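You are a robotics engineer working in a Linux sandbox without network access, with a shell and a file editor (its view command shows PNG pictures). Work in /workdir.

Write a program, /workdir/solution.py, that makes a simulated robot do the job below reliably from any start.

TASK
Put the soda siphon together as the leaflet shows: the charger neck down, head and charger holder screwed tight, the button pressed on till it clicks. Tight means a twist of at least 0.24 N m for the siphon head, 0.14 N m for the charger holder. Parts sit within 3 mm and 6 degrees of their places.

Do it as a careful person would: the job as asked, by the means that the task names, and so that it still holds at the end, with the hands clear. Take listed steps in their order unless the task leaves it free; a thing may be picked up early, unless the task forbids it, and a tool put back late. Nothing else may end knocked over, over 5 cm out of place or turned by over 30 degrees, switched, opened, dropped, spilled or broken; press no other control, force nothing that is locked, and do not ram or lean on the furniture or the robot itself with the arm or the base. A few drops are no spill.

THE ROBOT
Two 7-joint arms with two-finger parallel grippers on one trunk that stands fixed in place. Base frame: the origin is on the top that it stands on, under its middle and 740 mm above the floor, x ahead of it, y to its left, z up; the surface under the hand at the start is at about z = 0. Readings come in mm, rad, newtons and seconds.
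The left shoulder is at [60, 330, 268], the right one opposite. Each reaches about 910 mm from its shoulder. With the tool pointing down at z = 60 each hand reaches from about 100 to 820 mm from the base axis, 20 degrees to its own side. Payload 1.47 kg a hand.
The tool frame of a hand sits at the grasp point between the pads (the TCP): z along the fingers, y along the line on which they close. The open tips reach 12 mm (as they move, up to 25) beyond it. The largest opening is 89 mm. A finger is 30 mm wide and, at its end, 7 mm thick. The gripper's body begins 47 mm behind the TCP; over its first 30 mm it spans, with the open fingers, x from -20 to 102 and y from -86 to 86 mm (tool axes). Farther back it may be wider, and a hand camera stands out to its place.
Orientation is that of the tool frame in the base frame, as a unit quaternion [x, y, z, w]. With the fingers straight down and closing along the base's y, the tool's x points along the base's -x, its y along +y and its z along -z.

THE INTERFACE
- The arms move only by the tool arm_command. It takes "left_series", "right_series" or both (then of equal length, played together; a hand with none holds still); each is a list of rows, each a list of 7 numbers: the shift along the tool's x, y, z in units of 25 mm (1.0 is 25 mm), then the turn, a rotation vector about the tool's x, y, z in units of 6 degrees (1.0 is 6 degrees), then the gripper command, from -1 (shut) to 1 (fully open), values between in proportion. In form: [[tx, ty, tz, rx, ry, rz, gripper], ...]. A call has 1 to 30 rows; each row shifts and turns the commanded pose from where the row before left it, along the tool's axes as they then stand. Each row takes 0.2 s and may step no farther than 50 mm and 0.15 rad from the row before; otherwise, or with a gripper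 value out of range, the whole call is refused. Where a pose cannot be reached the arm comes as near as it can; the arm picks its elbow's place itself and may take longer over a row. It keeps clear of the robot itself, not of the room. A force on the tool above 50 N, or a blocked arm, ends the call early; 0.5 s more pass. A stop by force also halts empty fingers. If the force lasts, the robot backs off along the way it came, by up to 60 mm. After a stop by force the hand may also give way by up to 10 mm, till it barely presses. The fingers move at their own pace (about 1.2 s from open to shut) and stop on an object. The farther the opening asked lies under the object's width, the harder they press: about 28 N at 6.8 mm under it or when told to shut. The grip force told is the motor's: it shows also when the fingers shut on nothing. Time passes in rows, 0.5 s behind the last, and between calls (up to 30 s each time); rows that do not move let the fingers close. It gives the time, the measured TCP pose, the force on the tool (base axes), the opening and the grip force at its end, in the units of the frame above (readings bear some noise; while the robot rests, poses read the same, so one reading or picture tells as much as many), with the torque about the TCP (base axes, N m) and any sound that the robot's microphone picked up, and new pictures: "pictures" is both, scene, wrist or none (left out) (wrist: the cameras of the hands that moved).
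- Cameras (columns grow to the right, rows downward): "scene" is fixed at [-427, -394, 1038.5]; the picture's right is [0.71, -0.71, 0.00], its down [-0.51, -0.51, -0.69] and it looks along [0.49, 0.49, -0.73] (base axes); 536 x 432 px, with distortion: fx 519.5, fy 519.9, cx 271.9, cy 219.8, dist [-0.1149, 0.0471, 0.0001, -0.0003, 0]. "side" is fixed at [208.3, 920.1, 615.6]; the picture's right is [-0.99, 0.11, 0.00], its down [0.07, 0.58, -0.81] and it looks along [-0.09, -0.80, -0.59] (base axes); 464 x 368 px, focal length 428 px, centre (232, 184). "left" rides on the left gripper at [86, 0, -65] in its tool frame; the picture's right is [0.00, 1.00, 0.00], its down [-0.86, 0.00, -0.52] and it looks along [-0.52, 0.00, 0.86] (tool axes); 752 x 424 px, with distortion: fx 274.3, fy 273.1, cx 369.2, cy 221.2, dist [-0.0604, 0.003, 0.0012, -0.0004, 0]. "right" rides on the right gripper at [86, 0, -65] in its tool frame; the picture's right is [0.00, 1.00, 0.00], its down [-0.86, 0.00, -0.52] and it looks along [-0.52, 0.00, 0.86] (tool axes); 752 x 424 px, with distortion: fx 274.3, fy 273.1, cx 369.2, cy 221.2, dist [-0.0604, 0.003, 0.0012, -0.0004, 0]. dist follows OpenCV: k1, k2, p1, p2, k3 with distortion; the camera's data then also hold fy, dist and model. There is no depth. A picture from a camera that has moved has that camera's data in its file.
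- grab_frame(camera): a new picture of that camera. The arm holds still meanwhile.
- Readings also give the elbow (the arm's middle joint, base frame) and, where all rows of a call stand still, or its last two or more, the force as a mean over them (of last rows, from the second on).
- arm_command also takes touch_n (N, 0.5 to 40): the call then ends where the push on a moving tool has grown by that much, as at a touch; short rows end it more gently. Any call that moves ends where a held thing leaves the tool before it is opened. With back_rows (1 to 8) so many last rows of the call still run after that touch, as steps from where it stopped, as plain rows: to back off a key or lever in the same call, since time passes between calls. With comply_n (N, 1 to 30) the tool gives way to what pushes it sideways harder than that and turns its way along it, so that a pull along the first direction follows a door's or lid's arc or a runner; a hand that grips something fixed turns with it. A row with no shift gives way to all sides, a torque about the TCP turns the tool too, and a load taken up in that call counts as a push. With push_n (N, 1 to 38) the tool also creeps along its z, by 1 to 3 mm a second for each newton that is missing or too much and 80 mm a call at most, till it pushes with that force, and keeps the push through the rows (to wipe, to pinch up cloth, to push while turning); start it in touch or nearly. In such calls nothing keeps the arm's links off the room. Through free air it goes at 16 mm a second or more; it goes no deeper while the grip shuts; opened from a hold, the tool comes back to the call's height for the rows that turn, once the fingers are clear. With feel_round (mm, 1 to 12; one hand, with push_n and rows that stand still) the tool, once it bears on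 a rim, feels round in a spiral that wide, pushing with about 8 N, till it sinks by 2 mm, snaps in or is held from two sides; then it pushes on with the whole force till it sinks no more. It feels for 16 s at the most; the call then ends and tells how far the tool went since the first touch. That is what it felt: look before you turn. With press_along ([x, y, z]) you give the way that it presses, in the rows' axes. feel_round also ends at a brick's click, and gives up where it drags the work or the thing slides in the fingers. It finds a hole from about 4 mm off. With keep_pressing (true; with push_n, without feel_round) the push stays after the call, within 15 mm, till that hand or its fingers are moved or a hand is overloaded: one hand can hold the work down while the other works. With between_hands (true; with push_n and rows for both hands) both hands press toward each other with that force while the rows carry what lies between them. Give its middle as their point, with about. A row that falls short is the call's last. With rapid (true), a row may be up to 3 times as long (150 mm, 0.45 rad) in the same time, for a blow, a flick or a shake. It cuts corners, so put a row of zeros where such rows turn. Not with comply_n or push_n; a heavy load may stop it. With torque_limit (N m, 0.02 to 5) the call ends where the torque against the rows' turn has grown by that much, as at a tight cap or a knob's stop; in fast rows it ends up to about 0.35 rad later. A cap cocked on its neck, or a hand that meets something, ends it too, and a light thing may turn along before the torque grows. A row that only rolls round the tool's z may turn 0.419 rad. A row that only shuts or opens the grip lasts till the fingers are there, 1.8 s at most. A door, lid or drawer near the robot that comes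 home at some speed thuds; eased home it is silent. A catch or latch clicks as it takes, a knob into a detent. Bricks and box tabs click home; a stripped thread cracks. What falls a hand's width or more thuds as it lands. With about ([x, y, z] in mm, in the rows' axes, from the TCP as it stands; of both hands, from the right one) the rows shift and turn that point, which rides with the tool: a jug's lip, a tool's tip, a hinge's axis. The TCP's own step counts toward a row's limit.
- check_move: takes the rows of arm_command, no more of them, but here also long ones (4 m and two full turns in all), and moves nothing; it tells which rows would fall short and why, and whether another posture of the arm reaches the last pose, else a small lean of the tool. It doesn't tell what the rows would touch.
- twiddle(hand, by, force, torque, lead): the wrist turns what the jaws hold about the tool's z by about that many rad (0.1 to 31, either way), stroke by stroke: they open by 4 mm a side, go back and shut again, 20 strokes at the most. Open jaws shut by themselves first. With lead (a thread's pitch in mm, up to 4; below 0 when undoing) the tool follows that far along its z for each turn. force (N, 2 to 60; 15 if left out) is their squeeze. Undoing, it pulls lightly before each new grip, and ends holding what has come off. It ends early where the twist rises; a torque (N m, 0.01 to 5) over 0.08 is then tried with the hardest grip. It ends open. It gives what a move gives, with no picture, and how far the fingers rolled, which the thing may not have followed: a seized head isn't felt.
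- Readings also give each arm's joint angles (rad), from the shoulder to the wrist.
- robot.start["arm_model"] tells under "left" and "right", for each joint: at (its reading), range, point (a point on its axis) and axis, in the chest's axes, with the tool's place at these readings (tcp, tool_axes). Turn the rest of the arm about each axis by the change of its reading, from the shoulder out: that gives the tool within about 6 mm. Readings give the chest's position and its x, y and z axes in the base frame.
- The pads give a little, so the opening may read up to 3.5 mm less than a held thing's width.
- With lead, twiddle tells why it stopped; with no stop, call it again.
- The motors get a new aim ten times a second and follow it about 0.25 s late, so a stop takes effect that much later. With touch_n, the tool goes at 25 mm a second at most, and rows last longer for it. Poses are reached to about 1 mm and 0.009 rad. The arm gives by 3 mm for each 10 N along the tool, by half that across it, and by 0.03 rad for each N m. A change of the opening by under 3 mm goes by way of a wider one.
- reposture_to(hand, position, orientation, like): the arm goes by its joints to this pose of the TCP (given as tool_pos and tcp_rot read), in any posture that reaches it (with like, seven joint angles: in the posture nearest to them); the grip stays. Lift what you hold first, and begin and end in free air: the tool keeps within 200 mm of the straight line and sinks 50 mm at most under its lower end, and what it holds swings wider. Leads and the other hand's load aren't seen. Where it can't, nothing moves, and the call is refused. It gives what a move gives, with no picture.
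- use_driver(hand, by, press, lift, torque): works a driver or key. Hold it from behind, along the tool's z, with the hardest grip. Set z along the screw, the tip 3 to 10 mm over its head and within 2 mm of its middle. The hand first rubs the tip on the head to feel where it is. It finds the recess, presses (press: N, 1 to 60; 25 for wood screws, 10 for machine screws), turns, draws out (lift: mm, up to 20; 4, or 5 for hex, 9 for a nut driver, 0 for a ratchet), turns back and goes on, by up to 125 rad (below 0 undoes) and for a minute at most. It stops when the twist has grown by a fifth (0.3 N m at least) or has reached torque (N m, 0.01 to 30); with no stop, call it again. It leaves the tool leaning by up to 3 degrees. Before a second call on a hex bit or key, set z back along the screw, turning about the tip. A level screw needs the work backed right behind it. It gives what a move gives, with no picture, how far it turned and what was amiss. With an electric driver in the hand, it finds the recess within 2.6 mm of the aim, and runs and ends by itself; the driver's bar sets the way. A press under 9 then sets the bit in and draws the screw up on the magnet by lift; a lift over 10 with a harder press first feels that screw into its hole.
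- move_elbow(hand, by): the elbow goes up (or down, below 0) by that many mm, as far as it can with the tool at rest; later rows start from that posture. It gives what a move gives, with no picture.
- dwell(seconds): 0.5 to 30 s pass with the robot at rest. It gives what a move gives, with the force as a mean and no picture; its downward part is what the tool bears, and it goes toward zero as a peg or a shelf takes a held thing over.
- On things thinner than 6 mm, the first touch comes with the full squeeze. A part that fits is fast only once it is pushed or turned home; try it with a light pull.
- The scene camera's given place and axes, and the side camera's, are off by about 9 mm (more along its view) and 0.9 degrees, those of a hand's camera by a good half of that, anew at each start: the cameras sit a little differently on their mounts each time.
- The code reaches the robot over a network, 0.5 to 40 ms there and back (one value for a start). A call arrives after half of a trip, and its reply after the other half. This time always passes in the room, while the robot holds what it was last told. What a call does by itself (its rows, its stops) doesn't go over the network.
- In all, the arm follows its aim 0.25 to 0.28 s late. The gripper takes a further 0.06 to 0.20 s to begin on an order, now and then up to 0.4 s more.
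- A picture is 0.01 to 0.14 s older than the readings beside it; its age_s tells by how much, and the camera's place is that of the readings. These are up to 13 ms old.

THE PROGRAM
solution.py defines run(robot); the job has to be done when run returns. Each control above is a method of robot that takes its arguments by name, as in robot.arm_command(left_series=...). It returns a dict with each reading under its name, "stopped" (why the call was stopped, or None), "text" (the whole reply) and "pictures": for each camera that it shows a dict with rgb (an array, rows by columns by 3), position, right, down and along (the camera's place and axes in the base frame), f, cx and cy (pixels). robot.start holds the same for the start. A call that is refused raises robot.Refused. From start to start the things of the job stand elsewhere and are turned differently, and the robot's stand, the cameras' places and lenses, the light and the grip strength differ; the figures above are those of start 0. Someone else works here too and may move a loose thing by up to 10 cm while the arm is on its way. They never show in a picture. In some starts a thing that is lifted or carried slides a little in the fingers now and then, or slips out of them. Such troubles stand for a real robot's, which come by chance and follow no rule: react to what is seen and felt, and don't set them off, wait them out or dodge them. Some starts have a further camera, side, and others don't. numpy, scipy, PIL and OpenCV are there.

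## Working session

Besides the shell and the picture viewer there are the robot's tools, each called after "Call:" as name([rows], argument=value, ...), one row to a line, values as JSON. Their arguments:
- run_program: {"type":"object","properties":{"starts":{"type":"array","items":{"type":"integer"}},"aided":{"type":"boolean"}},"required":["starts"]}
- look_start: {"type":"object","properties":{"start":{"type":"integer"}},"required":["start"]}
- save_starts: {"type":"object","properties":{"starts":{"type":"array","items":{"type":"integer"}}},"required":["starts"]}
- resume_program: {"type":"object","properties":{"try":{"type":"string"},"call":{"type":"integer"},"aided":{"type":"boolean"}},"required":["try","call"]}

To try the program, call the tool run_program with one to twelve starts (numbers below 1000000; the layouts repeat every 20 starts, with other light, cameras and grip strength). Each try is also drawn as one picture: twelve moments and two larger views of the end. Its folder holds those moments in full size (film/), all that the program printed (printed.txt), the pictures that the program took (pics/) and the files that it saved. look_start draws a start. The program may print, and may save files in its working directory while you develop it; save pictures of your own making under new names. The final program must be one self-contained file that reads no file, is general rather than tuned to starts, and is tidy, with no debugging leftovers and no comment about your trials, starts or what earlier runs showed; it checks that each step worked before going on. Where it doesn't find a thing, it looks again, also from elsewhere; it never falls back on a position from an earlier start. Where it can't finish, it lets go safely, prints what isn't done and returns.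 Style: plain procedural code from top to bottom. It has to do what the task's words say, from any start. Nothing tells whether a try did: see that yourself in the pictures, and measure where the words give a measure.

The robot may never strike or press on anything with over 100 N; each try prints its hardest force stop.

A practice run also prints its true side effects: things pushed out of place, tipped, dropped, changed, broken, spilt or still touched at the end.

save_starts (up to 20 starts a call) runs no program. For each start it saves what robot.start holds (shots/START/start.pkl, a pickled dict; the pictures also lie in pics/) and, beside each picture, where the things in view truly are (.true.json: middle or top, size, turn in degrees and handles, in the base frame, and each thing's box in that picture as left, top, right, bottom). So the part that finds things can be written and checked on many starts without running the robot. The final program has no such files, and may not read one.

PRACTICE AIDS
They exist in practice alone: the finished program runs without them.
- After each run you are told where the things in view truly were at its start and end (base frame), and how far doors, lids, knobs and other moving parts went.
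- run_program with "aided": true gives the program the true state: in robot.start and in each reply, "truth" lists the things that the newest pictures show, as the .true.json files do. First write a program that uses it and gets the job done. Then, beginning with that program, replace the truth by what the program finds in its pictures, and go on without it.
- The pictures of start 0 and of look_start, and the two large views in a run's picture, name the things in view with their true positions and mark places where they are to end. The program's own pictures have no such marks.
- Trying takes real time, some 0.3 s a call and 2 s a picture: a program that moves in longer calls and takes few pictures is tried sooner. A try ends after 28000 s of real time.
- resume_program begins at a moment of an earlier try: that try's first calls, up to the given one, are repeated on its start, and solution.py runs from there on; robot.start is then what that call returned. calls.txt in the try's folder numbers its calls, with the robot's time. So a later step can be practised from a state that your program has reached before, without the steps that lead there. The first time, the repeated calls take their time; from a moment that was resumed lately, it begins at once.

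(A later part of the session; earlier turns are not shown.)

```bash
cd /workdir; sed -n 88,135p runs/030_start30/printed.txt | cut -c1-230; echo ...; sed -n 560,610p runs/030_start30/printed.txt | cut -c1-230
```

```text
[566] ^
[611] found head [ 408.82 -123.45   25.3 ] 0.52 off [ 4.11 34.2  46.3 ]
[611] plan_fetching head left rating 34 [ 1.06  0.83 -0.01  1.14 -0.14  1.37 -0.61] tool z [ 0.03  0.25 -0.97]
[651]   look head [ 409.34 -124.47   25.3 ] 0.70 off truth [ 4.63 33.18 46.3 ] yaw -1 true tilt 90 
[651]   rest head 117.33894710861895 19.926563967526775 1.5707963267948963 1.5707963267948963
[663]   shut on head 26.5 28.0 [-0.3 -0.2 -0.3]
[665] plan_placing head left rating 34 [ 0.88  0.95 -0.1   0.91  0.91  2.37 -2.33] tool z [-0.94  0.23 -0.25]
[669]   look bottle [102.23 -94.28   0.  ] 0.63 off truth [-1.77  1.72  0.  ] true tilt 0 
[669]   load head slid [1.86 1.33 0.37] swung 0.7 0.62 off truth [0.04 1.43 3.39] yaw -0 true tilt 1 | before off truth [ 0.52 -0.07  1.68] yaw 0 true tilt 1
[678]   call left [117.1 -99.2 210.7] F [-0.4 -1.  -4.8] Tz -0.01 w 26.5 27.9 stopped in row 11 (left hand): the force on the tool changed by as much as was asked; the  
[678]   lowered head short 3.2 aside [-0.33 -0.12] [-0.4 -1.  -4.8] 
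[684]   look bottle [101.01 -96.79   0.  ] 0.63 off truth [-1.99  1.21  0.  ] true tilt 0 head off truth [-1.74  0.39  0.2 ] yaw 0 true tilt 0
[684]   seated head [100.83 -96.67 136.78] 0.59 off truth [-1.92  0.51 -0.22] yaw 0 true tilt 0 
The head is in place.
[684] plan_screwing head right rating 27 [ 2.22 -1.06 -0.54  2.59 -0.46  1.55 -1.9 ] tool z [ 0.  0. -1.]
[707]   above bottle [102.41 -96.04   0.  ] 0.66 off truth [-0.59  1.96  0.  ] true tilt 0 head off truth [-0.34  1.15  0.2 ] yaw 0 true tilt 0
[707]   seated head [102.61 -96.   136.31] 0.70 off truth [-0.14  1.18 -0.69] yaw 0 true tilt 0 
[723]   shut on head 26.7 28.3 [-0.6  0.   0.2]
[727]   call right [103.1 -94.5 211.9] F [0.3 0.4 0.6] Tz -0.03 w 25.2 28.4 stopped in row 7 (right hand): the torque grew by the amount asked; the commanded pose is  
[727]   turned 1.36 of 5.40 z 211.9 [0.3 0.4 0.6] T -0.03
[733]   shut on head 26.5 28.0 [-0.7  0.6 -0.3]
[736]   call right [104.6 -92.2 212.9] F [-0.6 -0.3 -0.1] Tz -0.02 w 26.5 28.2 stopped in row 3 (right hand): the torque grew by the amount asked; the commanded pose is  
[736]   turned 0.62 of 5.40 z 212.9 [-0.6 -0.3 -0.1] T -0.02
[741]   shut on head 25.9 27.2 [0.  0.4 0.2]
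[744]   call right [104.6 -90.  212.7] F [-0.5  0.4  0.3] Tz -0.03 w 25.9 27.8 stopped in row 4 (right hand): the torque grew by the amount asked; the commanded pose is  
[744]   turned 0.72 of 5.40 z 212.7 [-0.5  0.4  0.3] T -0.03
[750]   shut on head 25.4 27.3 [ 0.  -0.1  0.1]
[753]   call right [104.8 -88.1 212.1] F [-0.4  1.4  0.2] Tz 0.03 w 25.4 27.7 stopped in row 3 (right hand): the torque grew by the amount asked; the commanded pose is  
[753]   turned 0.56 of 5.40 z 212.1 [-0.4  1.4  0.2] T 0.03
[758]   shut on head 25.6 28.1 [0.8 0.7 0.7]
[761]   call right [104.5 -85.4 211.1] F [0.2 0.  0.7] Tz -0.02 w 25.6 27.4 stopped in row 4 (right hand): the torque grew by the amount asked; the commanded pose is  
[761]   turned 0.80 of 5.40 z 211.1 [0.2 0.  0.7] T -0.02
[767]   shut on head 26.5 27.9 [0.2 0.8 0.5]
[770]   call right [104.5 -83.5 210.6] F [ 0.4 -0.2  0.5] Tz 0.05 w 26.5 27.8 stopped in row 6 (right hand): the torque grew by the amount asked; the commanded pose is  
[770]   turned 1.18 of 5.40 z 210.6 [ 0.4 -0.2  0.5] T 0.05
[777]   shut on head 26.4 27.5 [ 0.7 -0.3 -0.4]
[779]   call right [104.3 -81.6 210.8] F [-0.5 -0.4 -0.9] Tz 0.04 w 26.4 27.9 stopped in row 4 (right hand): the torque grew by the amount asked; the commanded pose is  
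[779]   turned 0.81 of 5.40 z 210.8 [-0.5 -0.4 -0.9] T 0.04
[785]   shut on head 25.7 28.3 [ 0.3  0.  -0.5]
[788]   call right [103.7 -80.1 211.1] F [-0.3  0.3 -0.5] Tz 0.03 w 25.7 27.8 stopped in row 4 (right hand): the torque grew by the amount asked; the commanded pose is  
[788]   turned 0.85 of 5.40 z 211.1 [-0.3  0.3 -0.5] T 0.03
[801]   above bottle [105.28 -78.01   0.  ] 0.54 off truth [-0.72  0.99  0.  ] true tilt 0 head off truth [-0.02  1.62 -3.66] yaw 1 true tilt 0
[801]   seated head [105.03 -78.23 136.14] 0.69 off truth [-0.27  1.4  -0.86] yaw 1 true tilt 0 
[815]   shut on head 26.1 27.6 [ 1.3 -0.9 -0.4]
[818]   call right [105.2 -76.7 213.4] F [ 0.5 -0.2  1.2] Tz 0.0 w 26.1 28.0 stopped in row 5 (right hand): the torque grew by the amount asked; the commanded pose is  
[818]   turned 0.91 of 5.40 z 213.4 [ 0.5 -0.2  1.2] T 0.0
[826]   shut on head 26.7 28.3 [ 0.  -1.1  0.8]
[828]   call right [105.3 -74.3 212.2] F [-0.1  0.1 -0.7] Tz -0.01 w 25.3 27.9 stopped in row 4 (right hand): the torque grew by the amount asked; the commanded pose is  
...
[2444]   shut on head 25.4 27.5 [ 0.2 -0.7  0.4]
[2447]   call right [176.2   7.5 212.4] F [ 0.5 -0.3  0.4] Tz 0.03 w 25.4 28.1 stopped in row 4 (right hand): the torque grew by the amount asked; the commanded pose is  
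[2447]   turned 0.70 of 5.40 z 212.4 [ 0.5 -0.3  0.4] T 0.03
[2452]   shut on head 26.0 28.0 [ 0.  -0.5 -0.1]
[2455]   call right [176.2   9.4 210.6] F [-0.2 -0.1  0.9] Tz 0.0 w 25.9 28.5 stopped in row 3 (right hand): the torque grew by the amount asked; the commanded pose is  
[2455]   turned 0.21 of 5.40 z 210.6 [-0.2 -0.1  0.9] T 0.0
[2460]   shut on head 26.5 28.0 [-0.5 -0.8 -0.1]
[2463]   call right [176.5  11.9 209.9] F [ 0.3 -0.3 -0.6] Tz -0.05 w 26.5 28.2 stopped in row 3 (right hand): the torque grew by the amount asked; the commanded pose is  
[2463]   turned 0.59 of 5.40 z 209.9 [ 0.3 -0.3 -0.6] T -0.05
[2475]   above bottle [175.6   13.23   0.  ] 0.65 off truth [-0.4   1.23  0.  ] true tilt 0 head off truth [-0.79  1.84 -2.94] yaw -1 true tilt 0
[2475]   seated head [175.65  13.1  135.45] 0.73 off truth [-0.75  1.7  -1.55] yaw -1 true tilt 0 
Trouble: the head does not screw down.
[2485] ^
[2487] plan_screwing head right rating 28 [ 2.11 -0.54 -0.72  2.31 -0.36  1.28 -2.61] tool z [ 0.  0. -1.]
[2498]   above bottle [175.86  13.26   0.  ] 0.72 off truth [-0.14  1.26  0.  ] true tilt 0 head off truth [-0.54  1.86 -1.55] yaw -0 true tilt 0
[2498]   seated head [175.94  13.27 135.63] 0.77 off truth [-0.45  1.87 -1.37] yaw -0 true tilt 0 
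[2514]   shut on head 25.9 27.8 [0.3 0.  0.3]
[2516]   call right [176.4  15.4 212.3] F [-0.2 -0.6  0.7] Tz 0.02 w 25.8 27.7 stopped in row 3 (right hand): the torque grew by the amount asked; the commanded pose is  
[2516]   turned 0.54 of 5.40 z 212.3 [-0.2 -0.6  0.7] T 0.02
[2522]   shut on head 25.5 28.1 [ 0.  -0.4 -0.4]
[2531]   turned 5.39 of 5.40 z 209.5 [ 2.4  1.2 11.5] T 0.03
[2539]   shut on head 26.2 28.2 [-0.4 -0.2 -0.7]
[2545]   turned 5.40 of 5.40 z 206.5 [-0.2  1.8  9. ] T 0.01
[2555]   shut on head 26.4 27.6 [-0.3  0.5 -0.8]
[2561]   turned 5.40 of 5.40 z 205.0 [0.3 1.  9.7] T 0.03
[2570]   shut on head 26.4 28.0 [-0.4  0.1  0.4]
[2576]   turned 5.40 of 5.40 z 202.9 [-2.1 -1.6 10.3] T 0.04
[2584]   shut on head 26.0 28.0 [ 0.1 -0.4  0.8]
[2589]   call right [181.6  27.2 203.5] F [ 0.8 -0.9  0.4] Tz 0.01 w 26.0 27.9 stopped in row 14 (right hand): the torque grew by the amount asked; the commanded pose is 
[2589]   turned 3.31 of 5.40 z 203.5 [ 0.8 -0.9  0.4] T 0.01
[2603]   above bottle [181.53  28.8    0.  ] 0.68 off truth [-0.47  1.8   0.  ] true tilt 0 head off truth [-0.82  1.68  0.  ] yaw 0 true tilt 0
[2603]   seated head [181.59  28.85 127.35] 0.72 off truth [-0.76  1.72 -0.65] yaw 0 true tilt 0 
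[2615] plan_hold left left rating 22 [ 0.78  0.72 -0.11  1.54  0.48  1.99  0.32] tool z [-0.89  0.24 -0.39]
[2630]   shut on bottle 58.9 28.0 [ 0.1 -1.   1. ]
[2633]   above bottle [181.06  28.72   0.  ] 0.66 off truth [-0.94  0.72  0.  ] true tilt 0 head off truth [-1.29  0.6   0.  ] yaw -0 true tilt 0
[2633]   seated head [181.14  29.17 126.66] 0.69 off truth [-1.21  1.05 -1.34] yaw -0 true tilt 0 
[2644]   shut on head 26.0 27.9 [2.1 0.5 0.8]
[2647]   turned 0.04 of 0.05 z 200.0 [-1.  -7.5 25. ] T 0.14
[2648]   turned 0.05 of 0.05 z 199.8 [-0.6 -7.8 25.1] T 0.2
[2650]   turned 0.04 of 0.05 z 199.8 [-0.6 -8.1 23.5] T 0.23
[2652]   turned 0.05 of 0.05 z 199.7 [-1.9 -7.3 25. ] T 0.2
[2653]   turned 0.05 of 0.05 z 199.6 [-0.7 -7.7 25.7] T 0.23
[2655]   turned 0.05 of 0.05 z 199.2 [-0.5 -7.9 25. ] T 0.34
[2656]   turned 0.04 of 0.05 z 199.1 [-0.2 -8.1 25.1] T 0.37
[2658]   turned 0.05 of 0.05 z 199.1 [-1.4 -7.3 25.6] T 0.44
[2674]   above bottle [180.99  29.54   0.  ] 0.69 off truth [-1.01  1.54  0.  ] true tilt 0 head off truth [-0.5   1.85  0.  ] yaw -0 true tilt 0
[2674]   seated head [181.09  29.55 127.15] 0.73 off truth [-0.41  1.85 -0.85] yaw -0 true tilt 0 
The head is screwed on with 0.38 N m.
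[2687] plan_fetching button left rating 32 [1.25 0.46 0.   1.81 0.29 0.98 1.08] tool z [-0.25  0.   -0.97]
[2700]   look button [ 187.91 -204.19    0.  ] 0.77 off truth [ 0.91 -1.19  0.  ] true tilt 0 
[2706]   shut on button 19.3 28.0 [-0.9  0.9  0. ]
```

```bash
cd /workdir; ls runs/030_start38 | grep -v view; sed -n 33,103p runs/030_start38/printed.txt | cut -c1-200
```

```text
calls.txt
film
film.png
pics
printed.txt
solution.py
[255]   shut on level tube 32.8 28.4 [0.2 0.3 0.5]
[257] plan_laying right right rating 25 [ 1.34  0.18  0.15  2.37 -1.38  0.75  2.28] tool z [ 0.67  0.25 -0.7 ]
[268]   call right [204.2 132.3  28.8] F [0.  1.1 1.1] Tz 0.04 w 32.5 27.5 stopped in row 8 (right hand): the force on the tool changed by as much as was asked; the  
[316] found level tube [186.11 126.69  11.6 ] 0.50 off [-19.89  -7.31  22.6 ]
[316] plan_fetching level tube right rating 35 [ 1.15  0.4  -0.01  1.88  0.21  1.05 -2.46] tool z [-0.23 -0.08 -0.97]
[338]   POSTURE differs [ 1.17  0.03  0.07  1.88  0.01  1.16 -2.58] [ 0.81  0.03  0.43  1.88  0.    1.17 -2.57]
[339]   look level tube [186.18 126.88  11.6 ] 0.73 off truth [-19.82  -7.12  22.6 ] true tilt 81 
[339]   rest level tube 42.57768587626767 42.57768587626767 1.42 1.42
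[346]   shut on level tube 31.8 28.4 [-1.   0.5  1.5]
[348] plan_placing level tube right rating 36 [-0.61  0.56 -0.01  1.49  0.09  2.26  0.09] tool z [-0.7   0.59 -0.39]
[356]   look bottle [ 330.91 -496.26    0.  ] 0.56 off truth [-3.09 -0.26  0.  ] true tilt 0 
[356]   load level tube slid [-1.25  1.46  2.22] swung -1.1 0.31 off truth [-1.96 -0.03  1.62] true tilt 5 | before off truth [ 0.92 -0.54  1.33] true tilt 5
[364]   call right [ 342.9 -504.3  163.6] F [0.3 0.8 0.5] Tz 0.0 w 31.8 27.4 stopped in row 11 (right hand): the force on the tool changed by as much as was asked; the 
[364]   lowered level tube short 1.6 aside [ 0.51 -0.72] [0.3 0.8 0.5] 
[368]   look bottle [ 331.   -496.16    0.  ] 0.66 off truth [-3.   -0.16  0.  ] true tilt 0 
[368]   seated level tube [ 331.61 -496.75  108.42] 0.79 off truth [-2.39  0.25  0.42] true tilt 0 
The level tube is in place.
[368] plan_fetching riser tube right rating 18 [ 1.38 -1.19 -0.    2.68 -0.    1.66 -1.07] tool z [ 0.  0. -1.]
[373]   look riser tube [  90.81 -175.03    6.  ] 0.82 off truth [-0.19 -0.03  0.  ] true tilt 0 
[379]   shut on riser tube 12.1 27.7 [ 0.1 -0.1  1. ]
[391]   call right [ 574.3 -438.8  170.1] F [-0.3  0.4  0.3] Tz -0.02 w 88.6 0.1  ['heard: thud']
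[391] DROPPED riser tube [ 537.1  -305.67    0.  ] h 87 [([486.0, -402.0, 9.0], 86)]
Trouble: test drop.
[391] ^
[420] rack 921 [-9.6   5.21  0.  ] 0.6911264781665485
[420] found riser tube [ 492.33 -334.7     4.48] 0.53 off [ 6.33 67.3  15.48]
[420] plan_fetching riser tube right rating 22 [-0.4   0.16 -0.03  2.24  0.32  0.85 -2.13] tool z [ 0.03  0.25 -0.97]
[433]   look riser tube [ 493.54 -335.11    4.48] 0.62 off truth [ 7.54 66.89 15.48] true tilt 86 
[433]   rest riser tube 59.57984493581041 39.61221438328218 1.5 1.4999999999999998
[439]   shut on riser tube 11.6 27.9 [-0.4 -0.1  0.6]
[441] plan_placing riser tube right rating 33 [-1.45  0.82 -0.37  0.94  0.9   2.56  0.66] tool z [ 0.48  0.82 -0.32]
[446]   look bottle [ 334.3  -495.84    0.  ] 0.58 off truth [0.3  0.16 0.  ] true tilt 0 
[446]   load riser tube slid [-0.91 -0.56  1.29] swung -0.4 0.40 off truth [-0.22  1.08  1.83] true tilt 1 | before off truth [-1.47  0.06  1.39] true tilt 1
[462]   call right [ 326.8 -508.6  179.7] F [-1.1 -0.4  1.3] Tz 0.01 w 11.6 27.9 stopped in row 7 (right hand): the force on the tool changed by as much as was asked; the  
[462]   lowered riser tube short 4.7 aside [-0.34 -0.15] [-1.1 -0.4  1.3] 
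[471]   look bottle [ 334.2  -495.29    0.  ] 0.59 off truth [0.2  0.71 0.  ] true tilt 0 
[471]   seated riser tube [ 334.23 -495.29   29.26] 0.24 off truth [0.23 0.71 0.26] true tilt 0 
[471] plan_looking right rating 36 [-0.2  -0.6  -0.24  2.5  -0.14  1.23  1.04] tool z [ 0.  0. -1.]
[476]   look bottle [ 332.71 -497.54    0.  ] 0.71 off truth [-1.29 -1.54  0.  ] true tilt 0 
[480]   seated riser tube [ 332.81 -497.01   30.04] 0.50 off truth [-1.19 -1.01  1.04] true tilt 0 
The riser tube is in place.
[480] plan_fetching gasket right rating 12 [-0.37 -0.66  0.    2.99 -0.01  1.31 -0.02] tool z [-0.45  0.16 -0.88]
[488]   look gasket [ 159.09 -372.44    0.  ] 0.84 off truth [-1.91 -1.44  0.  ] true tilt 0 
[493]   shut on gasket 31.2 28.1 [1.3 0.8 1.4]
[505] DROPPED gasket [191.79 146.39   0.  ] h 71 [([96.0, 107.0, 4.0], 180)]
Trouble: test drop.
[505] ^
[551] found gasket [ 95.77 107.38   0.  ] 0.76 off [-0.23  0.38  0.  ]
[551] plan_fetching gasket right rating 36 [ 1.49  0.1  -0.    2.34 -0.    0.7   2.54] tool z [ 0.  0. -1.]
[564]   look gasket [ 94.79 106.87   0.  ] 0.82 off truth [-1.21 -0.13  0.  ] true tilt 180 
[564]   rest gasket 68.24605426398767 19.39644568704977 0.0 1.5707963267948963
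[571]   shut on gasket 31.3 28.3 [-0.1  0.1 -0.2]
[574] plan_placing gasket right rating 36 [-0.57 -0.34 -0.04  2.41 -0.02  1.08 -2.7 ] tool z [-0.  0. -1.]
[582]   look bottle [ 334.35 -497.72    0.  ] 0.79 off truth [ 0.35 -1.72  0.  ] true tilt 0 
[582]   load gasket slid [-1.4   0.16 -2.06] swung -0.7 0.73 off truth [ 1.07 -1.73 -0.44] true tilt 180 | before off truth [ 0.23 -0.6  -2.5 ] true tilt 180
[589]   call right [ 333.4 -496.   174.9] F [-0.6  0.   0.5] Tz 0.01 w 30.7 27.6 stopped in row 6 (right hand): the force on the tool changed by as much as was asked; the  
[589]   lowered gasket short -0.4 aside [0.17 0.35] [-0.6  0.   0.5] 
[593]   look bottle [ 334.02 -496.81    0.  ] 0.68 off truth [ 0.02 -0.81  0.  ] true tilt 0 
[593]   seated gasket [ 333.41 -495.78  152.91] 0.83 off truth [ 0.41 -0.78  0.91] true tilt 180 
The gasket is in place.
[593] plan_fetching head right rating 36 [ 0.29 -0.23  0.    2.54 -0.    0.83 -0.91] tool z [ 0.  0. -1.]
[599]   look head [ 411.34 -227.77    0.  ] 0.74 off truth [ 0.41 -1.1   0.  ] yaw 1 true tilt 0 
[604]   shut on head 25.4 28.1 [-0.5  0.8 -0.5]
Trouble: the head left the fingers.
[607] ^
[642] found head [ 368.43 -214.86   25.3 ] 0.57 off [21.06 26.45 46.3 ]
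[642] plan_fetching head left rating 34 [ 1.24  0.9  -0.02  1.04 -0.2   1.34 -0.97] tool z [ 0.16  0.19 -0.97]
[677]   look head [ 369.08 -214.5    25.3 ] 0.67 off truth [21.71 26.8  46.3 ] yaw -0 true tilt 90 
[677]   rest head 107.34238133623153 25.044115369324864 1.5707963267948963 1.5707963267948963
[689]   shut on head 26.4 27.5 [-0.2 -0.5 -0.3]
[701] DROPPED head [ 410.56 -325.35    0.  ] h 74 [([384.0, -181.0, 18.0], 90)]
```

```bash
cd /workdir; sed -n 26,87p runs/030_start30/printed.txt | cut -c1-200; grep -h "seated head" runs/030_start30/printed.txt | cut -c1-120; for d in runs/02[5-7]*/ runs/030*/; do echo $d $(grep -m3 "turned .* of" $d/printed.txt | awk '{print $3}') $(grep -m1 "lowered head" $d/printed.txt | cut -c1-70); done
```

```text
Trouble: the level tube left the fingers.
[208] ^
[254] found level tube [317.34 -76.13  11.6 ] 0.44 off [-21.66   1.87  21.6 ]
[254] plan_fetching level tube left rating 35 [ 0.86  0.42 -0.01  1.85  0.21  1.06 -2.45] tool z [-0.25  0.01 -0.97]
[273]   POSTURE differs [ 0.4   0.04  0.04  1.9   0.11  1.34 -2.13] [ 0.05  0.04  0.4   1.89  0.09  1.34 -2.12]
[276]   look level tube [317.01 -76.09  11.6 ] 0.72 off truth [-21.99   1.91  21.6 ] true tilt 81 
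[276]   rest level tube 42.94059895975231 42.94059895975231 1.42 1.42
[283]   shut on level tube 31.8 28.2 [-0.2 -0.3 -0.4]
[286] plan_placing level tube left rating 34 [ 1.1   0.55 -0.08  1.54  0.72  2.03  0.63] tool z [-0.86  0.31 -0.39]
[292]   look bottle [105.36 -97.38   0.  ] 0.49 off truth [ 1.36 -1.38  0.  ] true tilt 0 
[292]   load level tube slid [0.06 0.73 1.03] swung -0.7 0.42 off truth [-1.12 -0.48 -1.41] true tilt 0 | before off truth [ 0.   -0.11 -0.95] true tilt 0
[300]   call left [ 117.9 -100.7  163.7] F [-1.   0.1  0.3] Tz 0.02 w 31.8 28.0 stopped in row 12 (left hand): the force on the tool changed by as much as was asked; the  
[300]   lowered level tube short 0.5 aside [ 0.66 -0.03] [-1.   0.1  0.3] 
[304]   look bottle [105.21 -97.82   0.  ] 0.69 off truth [ 1.21 -1.82  0.  ] true tilt 0 
[304]   seated level tube [104.29 -97.35 107.56] 0.83 off truth [ 1.29 -1.35 -0.44] true tilt 0 
The level tube is in place.
[304] plan_fetching riser tube right rating 35 [ 1.25  0.08  0.    1.79 -0.    1.28  1.25] tool z [ 0.  0. -1.]
[321]   look riser tube [218.23 145.93   6.  ] 0.74 off truth [0.23 0.93 0.  ] true tilt 0 
[329]   shut on riser tube 11.9 28.1 [-0.3 -0.4  0.8]
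[339]   call right [386.3 259.  239.4] F [0.2 0.  0. ] Tz 0.03 w 88.9 0.0  ['heard: thud, thud']
[339] DROPPED riser tube [420.47 338.84   0.  ] h 114 [([407.0, 213.0, 9.0], 86)]
Trouble: test drop.
[339] ^
[370]   POSTURE differs [ 1.18  0.02  0.    1.71 -0.01  1.13  2.26] [ 0.75  0.01  0.44  1.71 -0.01  1.13  2.26]
[375] rack 907 [-3.72 -9.42  0.  ] 0.6373200717804988
[375] found riser tube [432.56 276.44   4.48] 0.46 off [25.56 63.44 13.48]
[375] plan_fetching riser tube right rating 33 [ 0.58  0.4   0.28  2.44 -0.33 -0.47 -0.01] tool z [ 0.29  0.66 -0.7 ]
[393]   look riser tube [433.95 277.51   4.48] 0.62 off truth [26.95 64.51 13.48] true tilt 86 
[393]   rest riser tube 55.475608321620214 31.647422632419897 1.5 1.4999999999999998
[399]   shut on riser tube 12.0 28.0 [-0.3  0.1  1.9]
[402] plan_placing riser tube right rating 36 [ 1.39  0.08  0.    1.69 -0.01  2.07 -0.01] tool z [-0.11 -0.63 -0.77]
[408]   look bottle [103.88 -95.93   0.  ] 0.71 off truth [-0.12  0.07  0.  ] true tilt 0 
[408]   load riser tube slid [-2.9   0.16  2.55] swung -1.4 0.41 off truth [-0.53 -2.1  -0.57] true tilt 1 | before off truth [-0.04  1.73 -0.48] true tilt 1
[422]   call right [107.7 -81.8 181.1] F [-1.2  0.2  0.3] Tz -0.05 w 11.6 27.9 stopped in row 2 (right hand): the force on the tool changed by as much as was asked; the  
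[422]   lowered riser tube short -0.6 aside [ 2.15 -0.66] [-1.2  0.2  0.3] 
[428]   look bottle [104.59 -95.33   0.  ] 0.57 off truth [0.59 0.67 0.  ] true tilt 0 
[428]   seated riser tube [105.45 -95.53  29.42] 0.49 off truth [0.45 0.47 0.42] true tilt 0 
The riser tube is in place.
[428] plan_fetching gasket left rating 14 [ 1.4   0.26 -0.    2.18  0.32  0.53  2.18] tool z [-0.12 -0.21 -0.97]
[447]   look gasket [ 135.11 -190.15    0.  ] 0.80 off truth [1.11 0.85 0.  ] true tilt 0 
[452]   shut on gasket 32.1 27.9 [ 0.2 -0.1  0.2]
[465] DROPPED gasket [256.99 -59.74   0.  ] h 90 [([273.0, -53.0, 4.0], 180)]
Trouble: test drop.
[465] ^
[504] found gasket [272.07 -52.7    0.  ] 0.77 off [-0.93  0.3   0.  ]
[504] plan_fetching gasket left rating 36 [ 1.06  0.1  -0.    2.34  0.    0.7  -2.08] tool z [ 0.  0. -1.]
[518]   look gasket [271.42 -52.28   0.  ] 0.77 off truth [-1.58  0.72  0.  ] true tilt 180 
[518]   rest gasket 66.97852114250021 20.58300828332377 0.0 1.5707963267948963
[525]   shut on gasket 31.3 27.4 [-0.3  0.5  0.3]
[527] plan_placing gasket left rating 36 [ 1.43 -0.26 -0.04  2.33 -0.01  1.07 -0.7 ] tool z [ 0.  0. -1.]
[530]   look bottle [102.92 -95.74   0.  ] 0.76 off truth [-1.08  0.26  0.  ] true tilt 0 
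[530]   load gasket slid [-0.7   0.82 -0.52] swung -0.4 0.72 off truth [-1.54  0.31 -0.98] true tilt 180 | before off truth [-1.18 -0.71 -1.5 ] true tilt 180
[537]   call left [103.8 -96.4 176.7] F [0.3 0.3 0.3] Tz 0.0 w 30.7 27.9 stopped in row 6 (left hand): the force on the tool changed by as much as was asked; the c 
[537]   lowered gasket short -1.0 aside [ 0.14 -0.22] [0.3 0.3 0.3] 
[541]   look bottle [102.47 -95.79   0.  ] 0.71 off truth [-1.53  0.21  0.  ] true tilt 0 
[541]   seated gasket [102.68 -95.97 151.91] 0.82 off truth [-1.32  0.03 -0.09] true tilt 180 
The gasket is in place.
[541] plan_fetching head left rating 36 [ 1.24  0.8  -0.    1.12  0.    1.22 -1.  ] tool z [ 0.  0. -1.]
[547]   look head [ 275.44 -306.86    0.  ] 0.78 off truth [-2.06 -0.7   0.  ] yaw -0 true tilt 0 
[554]   shut on head 26.5 28.5 [0.  1.  2.1]
[566] DROPPED head [ 314.89 -300.26    0.  ] h 91 [([432.0, -161.0, 18.0], 90)]
Trouble: test drop.
[684]   seated head [100.83 -96.67 136.78] 0.59 off truth [-1.92  0.51 -0.22] yaw 0 true tilt 0 
[707]   seated head [102.61 -96.   136.31] 0.70 off truth [-0.14  1.18 -0.69] yaw 0 true tilt 0 
[801]   seated head [105.03 -78.23 136.14] 0.69 off truth [-0.27  1.4  -0.86] yaw 1 true tilt 0 
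[892]   seated head [108.61 -60.66 135.87] 0.76 off truth [-0.46  1.67 -1.13] yaw 0 true tilt 0 
[986]   seated head [112.33 -39.9  135.49] 0.75 off truth [-0.37  0.73 -1.51] yaw 1 true tilt 0 
[1023]   seated head [113.38 -41.82 135.66] 0.61 off truth [ 0.69 -1.19 -1.34] yaw -0 true tilt 0 
[1107]   seated head [116.64 -59.   135.17] 0.62 off truth [ 1.13 -0.7  -1.83] yaw 1 true tilt 0 
[1190]   seated head [122.4  -74.2  135.25] 0.56 off truth [ 0.88 -0.71 -1.75] yaw -0 true tilt 0 
[1275]   seated head [126.55 -89.26 135.13] 0.62 off truth [ 0.05 -0.78 -1.87] yaw 0 true tilt 0 
[1311]   seated head [125.5  -87.52 136.22] 0.74 off truth [-1.    0.96 -0.78] yaw -1 true tilt 0 
[1401]   seated head [130.37 -72.69 135.83] 0.74 off truth [-1.23  1.91 -1.17] yaw 1 true tilt 0 
[1497]   seated head [133.19 -56.51 135.99] 0.69 off truth [-0.37  2.03 -1.01] yaw 1 true tilt 0 
[1594]   seated head [136.5  -37.05 135.56] 0.72 off truth [-0.56  1.93 -1.44] yaw -0 true tilt 0 
[1632]   seated head [137.11 -39.04 135.49] 0.60 off truth [ 0.05 -0.06 -1.51] yaw -0 true tilt 0 
[1717]   seated head [136.9  -56.58 135.33] 0.62 off truth [ 0.62 -0.49 -1.67] yaw 1 true tilt 0 
[1800]   seated head [142.98 -77.1  134.66] 0.54 off truth [ 0.49 -0.25 -2.34] yaw -3 true tilt 0 
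[1886]   seated head [146.94 -97.44 135.59] 0.65 off truth [ 0.51 -1.02 -1.41] yaw -0 true tilt 0 
[1919]   seated head [146.35 -95.11 135.86] 0.70 off truth [-0.08  1.31 -1.14] yaw 0 true tilt 0 
[2009]   seated head [153.22 -78.01 135.4 ] 0.75 off truth [-0.73  0.99 -1.6 ] yaw 1 true tilt 0 
[2094]   seated head [159.67 -62.29 135.54] 0.79 off truth [-0.34  1.47 -1.46] yaw 0 true tilt 0 
[2177]   seated head [163.14 -43.86 135.29] 0.71 off truth [-0.14  1.04 -1.71] yaw -1 true tilt 0 
[2202]   seated head [162.52 -43.8  136.06] 0.75 off truth [-0.77  1.1  -0.94] yaw -1 true tilt 0 
[2292]   seated head [165.22 -24.46 135.58] 0.69 off truth [-0.86  1.32 -1.42] yaw -1 true tilt 0 
[2384]   seated head [172.28  -6.58 136.13] 0.77 off truth [-0.31  1.27 -0.87] yaw -0 true tilt 0 
[2475]   seated head [175.65  13.1  135.45] 0.73 off truth [-0.75  1.7  -1.55] yaw -1 true tilt 0 
[2498]   seated head [175.94  13.27 135.63] 0.77 off truth [-0.45  1.87 -1.37] yaw -0 true tilt 0 
[2603]   seated head [181.59  28.85 127.35] 0.72 off truth [-0.76  1.72 -0.65] yaw 0 true tilt 0 
[2633]   seated head [181.14  29.17 126.66] 0.69 off truth [-1.21  1.05 -1.34] yaw -0 true tilt 0 
[2674]   seated head [181.09  29.55 127.15] 0.73 off truth [-0.41  1.85 -0.85] yaw -0 true tilt 0 
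runs/025_start20/ 5.39 5.40 5.39 [306] lowered head short -1.2 aside [0.92 0.48] [-0.6 -0.6 -1.5]
runs/025_start21/
runs/025_start22/
runs/025_start23/
runs/025_start24/ 5.39 5.40 5.40 [405] lowered head short -0.0 aside [ 1.21 -1.21] [-0.2 1.5 -1. ]
runs/025_start25/ 5.39 5.40 5.39 [356] lowered head short 1.5 aside [0.6 0.41] [ 1.3 1.3 -0.3]
runs/025_start26/ 1.80 1.79 1.12 [320] lowered head short 1.1 aside [0.25 0.14] [-0.3 0. 0.1]
runs/025_start28/ 5.39 5.40 5.39 [365] lowered head short 0.1 aside [0.12 0.85] [ 0.3 -0.2 0.6]
runs/025_start29/
runs/025_start30/ 5.39 5.39 5.40 [336] lowered head short -1.3 aside [1.36 0.29] [-0.4 0.9 0.3]
runs/025_start32/ 5.40 5.39 5.39 [314] lowered head short 0.6 aside [-0.05 0.01] [ 0.4 0. -0.4]
runs/025_start39/
runs/026_start22/ 1.79 1.80 1.79 [263] lowered head short -0.7 aside [0.43 0.26] [-0.2 -0.8 1.2]
runs/026_start23/ 5.40 5.40 5.39 [303] lowered head short 1.0 aside [-0.48 -0.46] [-0.5 -0.2 1.2]
runs/026_start29/ 5.39 5.39 5.39 [236] lowered head short -0.3 aside [ 0.38 -0. ] [-0.3 0.1 0.9]
runs/026_start31/
runs/026_start33/ 5.39 5.39 5.39 [242] lowered head short 1.7 aside [0.07 0.13] [0. 0.5 1.1]
runs/026_start35/ 5.40 5.39 5.40 [241] lowered head short 0.1 aside [-1.6 -0.77] [-1.3 -0.3 0.9]
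runs/026_start37/ 5.40 5.40 5.39 [279] lowered head short 1.2 aside [-0.43 -0.11] [-0.4 -1.6 -1. ]
runs/026_start39/
runs/027_start21/ 5.39 5.39 5.39 [272] lowered head short 0.2 aside [ 1.48 -0.12] [-0.7 0.6 -0.4]
runs/027_start27/ 5.40 5.39 5.39 [246] lowered head short -0.3 aside [ 0.21 -0.78] [ 0.8 -0.2 1.3]
runs/027_start31/ 5.39 5.39 5.39 [239] lowered head short 1.7 aside [0.7 0.28] [-0.1 0.1 0. ]
runs/027_start34/ 5.39 5.39 5.39 [238] lowered head short 0.9 aside [ 0.71 -0.01] [-0.2 -0.7 -0.7]
runs/027_start35/ 5.40 5.40 5.39 [242] lowered head short 1.2 aside [0.59 0.23] [-1.2 0.6 0.8]
runs/027_start36/ 5.39 5.40 5.39 [221] lowered head short 0.8 aside [0.15 0.31] [-0.3 -1.3 0.5]
runs/027_start37/ 5.40 5.39 5.39 [240] lowered head short 1.7 aside [0.85 0.24] [0.6 0.2 0.4]
runs/027_start39/ 5.40 5.40 5.39 [502] lowered head short 2.0 aside [0.5 0.08] [ 0.1 -0.2 0.5]
runs/030_start20/ 5.39 5.40 5.39 [720] lowered head short 0.9 aside [ 0.21 -0.69] [-0.6 0.7 0.5]
runs/030_start24/
runs/030_start25/ 5.40 5.40 5.39 [535] lowered head short 1.1 aside [-0.43 -0.52] [ 0.1 0.4 -0.2]
runs/030_start28/ 5.39 5.39 5.39 [724] lowered head short 1.4 aside [-0.85 0.75] [0.6 0.4 0.6]
runs/030_start30/ 1.36 0.62 0.72 [678] lowered head short 3.2 aside [-0.33 -0.12] [-0.4 -1. -4.8]
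runs/030_start32/ 5.39 5.39 5.40 [556] lowered head short 0.1 aside [-0.54 0.98] [ 0.3 -0.6 0.1]
runs/030_start37/
runs/030_start38/ 1.61 0.61 0.56 [890] lowered head short 0.7 aside [-0.86 0.52] [ 0.4 -0.2 -4.4]
```

```bash
cd /workdir; cat dev/x_run.py dev/loadrun.py dev/off.py; grep -n "heard" runs/030_start30/printed.txt runs/030_start38/printed.txt | cut -c1-220; grep -n -E "^ *[0-9]+.*(88[0-9]|89[0-9])\." runs/030_start38/calls.txt | head -20; head -5 runs/030_start38/calls.txt
```

```text
def run(robot):
    begin0(robot); known16(); del world['head']
    SK = ('bottle', 'riser tube', 'gasket', 'level tube', 'head')
    state['width'].update(left=0, right=44); h = 'right'
    upd(h, ['head', 'bottle']); site = world['bottle'][0] * [1, 1, 0]
    if abs(world['head'][0][2] - 128) > 2: return
    yaw = math.atan2(world['head'][1][1, 0], world['head'][1][0, 0])
    def grip_body(yaw, z, q7):
        st = [[(site + UP * (z + up), tool_down(yaw + a)) for up in (50, 0)] for a in ((0, math.pi) if yaw else np.arange(12) * .5236)]
        r, i, j = min(rate_approaches(h, st, 70, skip=SK + ('holder', 'charger'), swings=(0,)), key=lambda c: abs(c[2][0][6] - q7))
        set_fingers(h, 70); travel(h, j[0]); settle(h, st[i][0], 1); settle(h, st[i][1]); set_fingers(h, 0)
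    p, r = tool_of('left'); set_fingers('left', WIDEST); slide('left', (p - 90 * unit(r[:, 2] * [1, 1, 0]), r)); slide('left', shifted(tool_of('left'), 40 * UP))
    grip_body(yaw, 128 + 24 + tip_reach(51), 2); brief(h, 'body grip'); log(opening_of(h))
    slide(h, shifted(tool_of(h), 2.5 * UP)); cmd(h, roll_rows(h, -2.4, 0.4)); cmd(h, still_rows(h, 3), push_n=6); side_hold('left', site, SK); brief(h, 'back', True); upd('scene')
    for i in range(8):
        r = cmd(h, roll_rows(h, 0.05, 0.025) + still_rows(h, 3), push_n=4); brief(h, 'fine')
        if abs(state['now'][h + '_wrist_torque'][2]) > 0.45: break
    brief(h, 'end', True)
    set_fingers(h, 70); slide(h, shifted(tool_of(h), 60 * UP))
    p, r = tool_of('left'); set_fingers('left', WIDEST); slide('left', (p - 60 * unit(r[:, 2] * [1, 1, 0]), r)); slide('left', shifted(tool_of('left'), 60 * UP)); park('left')
    upd(h, ['head', 'bottle']); site = world['bottle'][0] * [1, 1, 0]
    yaw = math.atan2(world['head'][1][1, 0], world['head'][1][0, 0])
    # button
    h = pick('button', hands=['right'], leans=(0, 0.2, -0.2)); state['watch'] = ('siphon bottle', 'push button')
    name, grip = state['load'][h]; ty = math.atan2(grip[1][1, 0], -grip[1][0, 0])
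    g = carry(h, site + 42 * heading(yaw) + UP * (128 + 47), 25, skip=SK); brief(h, 'over stem', True)
    lower(h, shifted(g, -3 * UP), 2, 2); brief(h, 'touch', True)
    for i in range(12):
        slide(h, shifted(tool_of(h), 0 * UP)) if 0 else cmd(h, [[*(tool_of(h)[1].T @ (-UP * 1.2) / 25), 0, 0, 0, -1]] + still_rows(h, 2)); brief(h, 'press')
        if 'click' in state['now']['text'] or state['now'][h + '_ft_force'][2] > 30: break
    brief(h, 'pressed', True)
    release(h, 40, 50); brief(h, 'off', True)
    # charger
    h = pick('charger', leans=(0, 0.2, -0.2)); state['watch'] = ('siphon bottle', 'gas charger')
    g = carry(h, site + UP * (128 + 45), 40, skip=SK + ('button',)); brief(h, 'over socket', True)
    lower(h, shifted(g, -8 * UP), 2, 3); brief(h, 'touch', True)
    release(h, 40, 50); brief(h, 'off', True)
    # holder
    h = pick('holder', hands=['right'], leans=(0, 0.2, -0.2, 0.4, -0.4)); state['watch'] = ('siphon bottle', 'charger holder')
    SK += ('button', 'charger')
    g = carry(h, site + UP * (128 + 50), 75, skip=SK); brief(h, 'over charger', True)
    lower(h, shifted(g, -3 * UP), 3, 4); brief(h, 'touch', True); z0 = foot_of(h)[2]
    release(h, 58, 50); brief(h, 'off', True)
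    del world['holder']; hw = world['head']
    side_hold('left', site, ('bottle', 'riser tube', 'gasket', 'level tube', 'charger'))
    grip_body(0, z0 + 42 + tip_reach(36), -2.5); brief(h, 'regrip', True)
    for i in range(3):
        state['now'] = robot.twiddle(hand=h, by=9, force=20, torque=0.22, lead=3); brief(h, 'twiddle', True)
        if i and abs(tool_of(h)[0][2] - z) < 0.7: break
        z = tool_of(h)[0][2]
    set_fingers(h, 0)
    for i in range(5):
        r = cmd(h, roll_rows(h, 0.05, 0.025) + still_rows(h, 3), push_n=4); brief(h, 'fine')
        if abs(state['now'][h + '_wrist_torque'][2]) > 0.25: break
    set_fingers(h, 70); slide(h, shifted(tool_of(h), 60 * UP)); upd(h, ['']); upd('scene')
def load004(s):
    fresh(viz.start(s))
    fs=sorted(glob.glob(f'/workdir/runs/004_start{s}/sv_*.pkl'))+sorted(glob.glob(f'/workdir/runs/004_start{s}/cu_*.pkl'))
    views=[]
    for f in fs:
        v=old_view(f); v['truth']=true_world(state['now']['truth']); views.append(v)
    c=f'/tmp/mount{s}.pkl'
    if os.path.exists(c): state['mount'],state['points']=pickle.load(open(c,'rb'))
    else:
        state['points']=calibrate(views); pickle.dump((state['mount'],state['points']),open(c,'wb'))
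    return views
def rectify(v,origin,ex,ez,xr,zr,k=8,grid=5):
    xs=np.arange(xr[0]*k,xr[1]*k)/k; zs=np.arange(zr[1]*k,zr[0]*k,-1)/k
    P=origin+xs[None,:,None]*ex+zs[:,None,None]*ez
    px,_=project(v,P)
    im=cv2.remap(bgr(v),px.astype(np.float32),None,cv2.INTER_CUBIC)
    if grid:
        for x in range(int(np.ceil(xr[0]/grid))*grid,xr[1],grid):
            for z in range(int(np.ceil(zr[0]/grid))*grid,zr[1],grid):
                cv2.circle(im,(int((x-xr[0])*k),int((zr[1]-z)*k)),1 if (x%10 or z%10) else 2,(255,0,255),-1)
        for z in range(int(np.ceil(zr[0]/10))*10,zr[1],10): cv2.putText(im,str(z),(2,int((zr[1]-z)*k)+4),0,.45,(255,255,0),1)
        for x in range(int(np.ceil(xr[0]/10))*10,xr[1],10): cv2.putText(im,str(x),(int((x-xr[0])*k)-6,12),0,.45,(255,255,0),1)
    return im
import sys,glob,os,pickle,json
sys.path.insert(0,'/workdir/dev')
import viz
from viz import tile,big
_src=''.join(open(f).read() for f in sorted(glob.glob('/workdir/dev/p[0-9]*.py')))+open('/workdir/dev/devlog.py').read()
open('/tmp/all_src.py','w').write(_src)
exec(compile(_src,'/tmp/all_src.py','exec'))
def fresh(st):
    class R: start=st
    state.clear();world.clear(); stack.clear();begin0(R)
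def old_view(f):
    d=pickle.load(open(f,'rb'));state['now']=d;v=make_view(d['cam'],d['pic']);v['file']=os.path.basename(f);return v
def bgr(v): return np.ascontiguousarray(v['rgb'][:,:,::-1])
exec(open('/workdir/dev/mock.py').read())
def load_views(run):
    V=[pickle.load(open(f,'rb')) for f in sorted(glob.glob(f'/workdir/runs/{run}/view*.pkl'))]
    for v in V: v.setdefault('held',None)
    return V
def set_joints(v):
    state['now']=dict(state['now'])
    for h in HANDS: state['now'][h+'_joint angles']=list(v['joints'][h]); state['now'][h+'_opening']=v['openings'][h]
def layout(s):
    st=viz.start(s); state.clear(); world.clear(); stack.clear(); begin0(Mock(st)); state['save']=False
    vs=[make_view(n,p) for n,p in st['pictures'].items()]
    state['table']=pickle.load(open('/workdir/dev/tabs.pkl','rb'))[s%20]
    W=true_world(list(viz.things(s%20+20).values())); W.update(true_world(list(viz.things(s%20).values())))
    W.setdefault('rack',(W['riser tube'][0]*[1,1,0],W['riser tube'][1]))
    W.setdefault('leaflet',standing(480,40,0,math.radians(-150)))
    world.update(W)
def load_run(run, quiet=True):
    s=int(run.split('start')[1]); V=load_views(run)
    st=viz.start(s) if s<40 else viz.start(s%20)
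    state.clear(); world.clear(); stack.clear(); begin0(Mock(st)); state['save']=False
    for v in V:
        if v['name'] in HANDS: state.setdefault(v['name']+' view',v)
    c=f'/tmp/cal_{run}.pkl'
    if os.path.exists(c): state['mount'],state['points'],state['table']=pickle.load(open(c,'rb'))
    else:
        S=[v for v in V if v['tag'] in ('start','survey')]; find_table(S[:4])
        state['points']=calibrate([v for v in S if v['name'] in HANDS]); pickle.dump((state['mount'],state['points'],state['table']),open(c,'wb'))
    T={}
    for v in V[::-1]: T.update(v['truth'])
    if 'riser tube' in T: T.setdefault('rack',(T['riser tube'][0]*[1,1,0],T['riser tube'][1]))
    return V,T
def draw_fit(v,name,pose,k=4,size=110):
    e=outline(v,name,pose); c=project(v,middle_of(name,pose))[0]
    x0,y0=int(c[0])-size//2,int(c[1])-size//2
    im=cv2.warpAffine(bgr(v),np.array([[k,0,(-x0+.5)*k-.5],[0,k,(-y0+.5)*k-.5]]),(size*k,size*k),flags=cv2.INTER_CUBIC)
    if e:
        m=edge_match(e,e['pixels'],0.7)
        for p,q in zip(e['pixels'],m): cv2.circle(im,(int(((p[0]-x0+.5)*k-.5)*16),int(((p[1]-y0+.5)*k-.5)*16)),16,(0,255,0) if q>.4 else (255,255,0) if q>.1 else (255,0,255),-1,cv2.LINE_AA,4)
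    return im
def at_view(run,n):
    v=pickle.load(open(f'/workdir/runs/{run}/view{n:03d}.pkl','rb'))
    s=int(run.split('start')[1]); layout(s%20)
    world.clear(); world.update(v['world']); stack.update(v['stack']); state['mount']=v['mounts']; state['load']=v['load']; set_joints(v)
    return v
def crop(v,c,size,k):
    x0,y0=int(c[0])-size[0]//2,int(c[1])-size[1]//2
    return cv2.warpAffine(bgr(v),np.array([[k,0,(-x0+.5)*k-.5],[0,k,(-y0+.5)*k-.5]]),(size[0]*k,size[1]*k),flags=cv2.INTER_CUBIC)
runs/030_start30/printed.txt:45:[339]   call right [386.3 259.  239.4] F [0.2 0.  0. ] Tz 0.03 w 88.9 0.0  ['heard: thud, thud']
runs/030_start30/printed.txt:611:[2721]   call left [505.6 303.3 125.9] F [ 0.9 -0.1  0. ] Tz 0.05 w 88.7 0.0  ['heard: thud']
runs/030_start30/printed.txt:623:[2787]   call left [147.   44.  200.5] F [-1.6 -0.4  1.4] Tz -0.03 w 18.5 27.5  ['heard: snap']
runs/030_start30/printed.txt:625:[2788]   lowered button short -1.1 aside [0.45 1.08] [-0.7 -0.3  0. ] heard: snap
runs/030_start38/printed.txt:16:[123]   call right [271.4 194.1 159.3] F [-0.6  0.1  0.2] Tz 0.01 w 88.7 0.1  ['heard: thud']
runs/030_start38/printed.txt:26:[188]   call left [341.9 276.9 306.6] F [0.5 0.4 0.5] Tz -0.01 w 0.1 1.4  ['heard: thud']
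runs/030_start38/printed.txt:53:[391]   call right [ 574.3 -438.8  170.1] F [-0.3  0.4  0.3] Tz -0.02 w 88.6 0.1  ['heard: thud']
420:420 880.4 s reposture_to
421:421 880.4 s check_move
422:422 880.4 s grab_frame
423:423 883.9 s arm_command
424:424 885.0 s arm_command
425:425 885.9 s arm_command
426:426 886.8 s arm_command
427:427 889.6 s arm_command
428:428 890.7 s arm_command
429:429 892.2 s arm_command
430:430 895.6 s arm_command
431:431 895.6 s grab_frame
432:432 897.6 s arm_command
1189:1189 1880.7 s arm_command
1190:1190 1881.8 s arm_command
1191:1191 1884.9 s arm_command
1192:1192 1884.9 s grab_frame
1193:1193 1888.1 s arm_command
1194:1194 1888.1 s grab_frame
1938:1938 2880.1 s arm_command
1 3.3 s reposture_to
2 4.6 s reposture_to
3 6.3 s reposture_to
4 9.9 s reposture_to
5 11.8 s reposture_to
```

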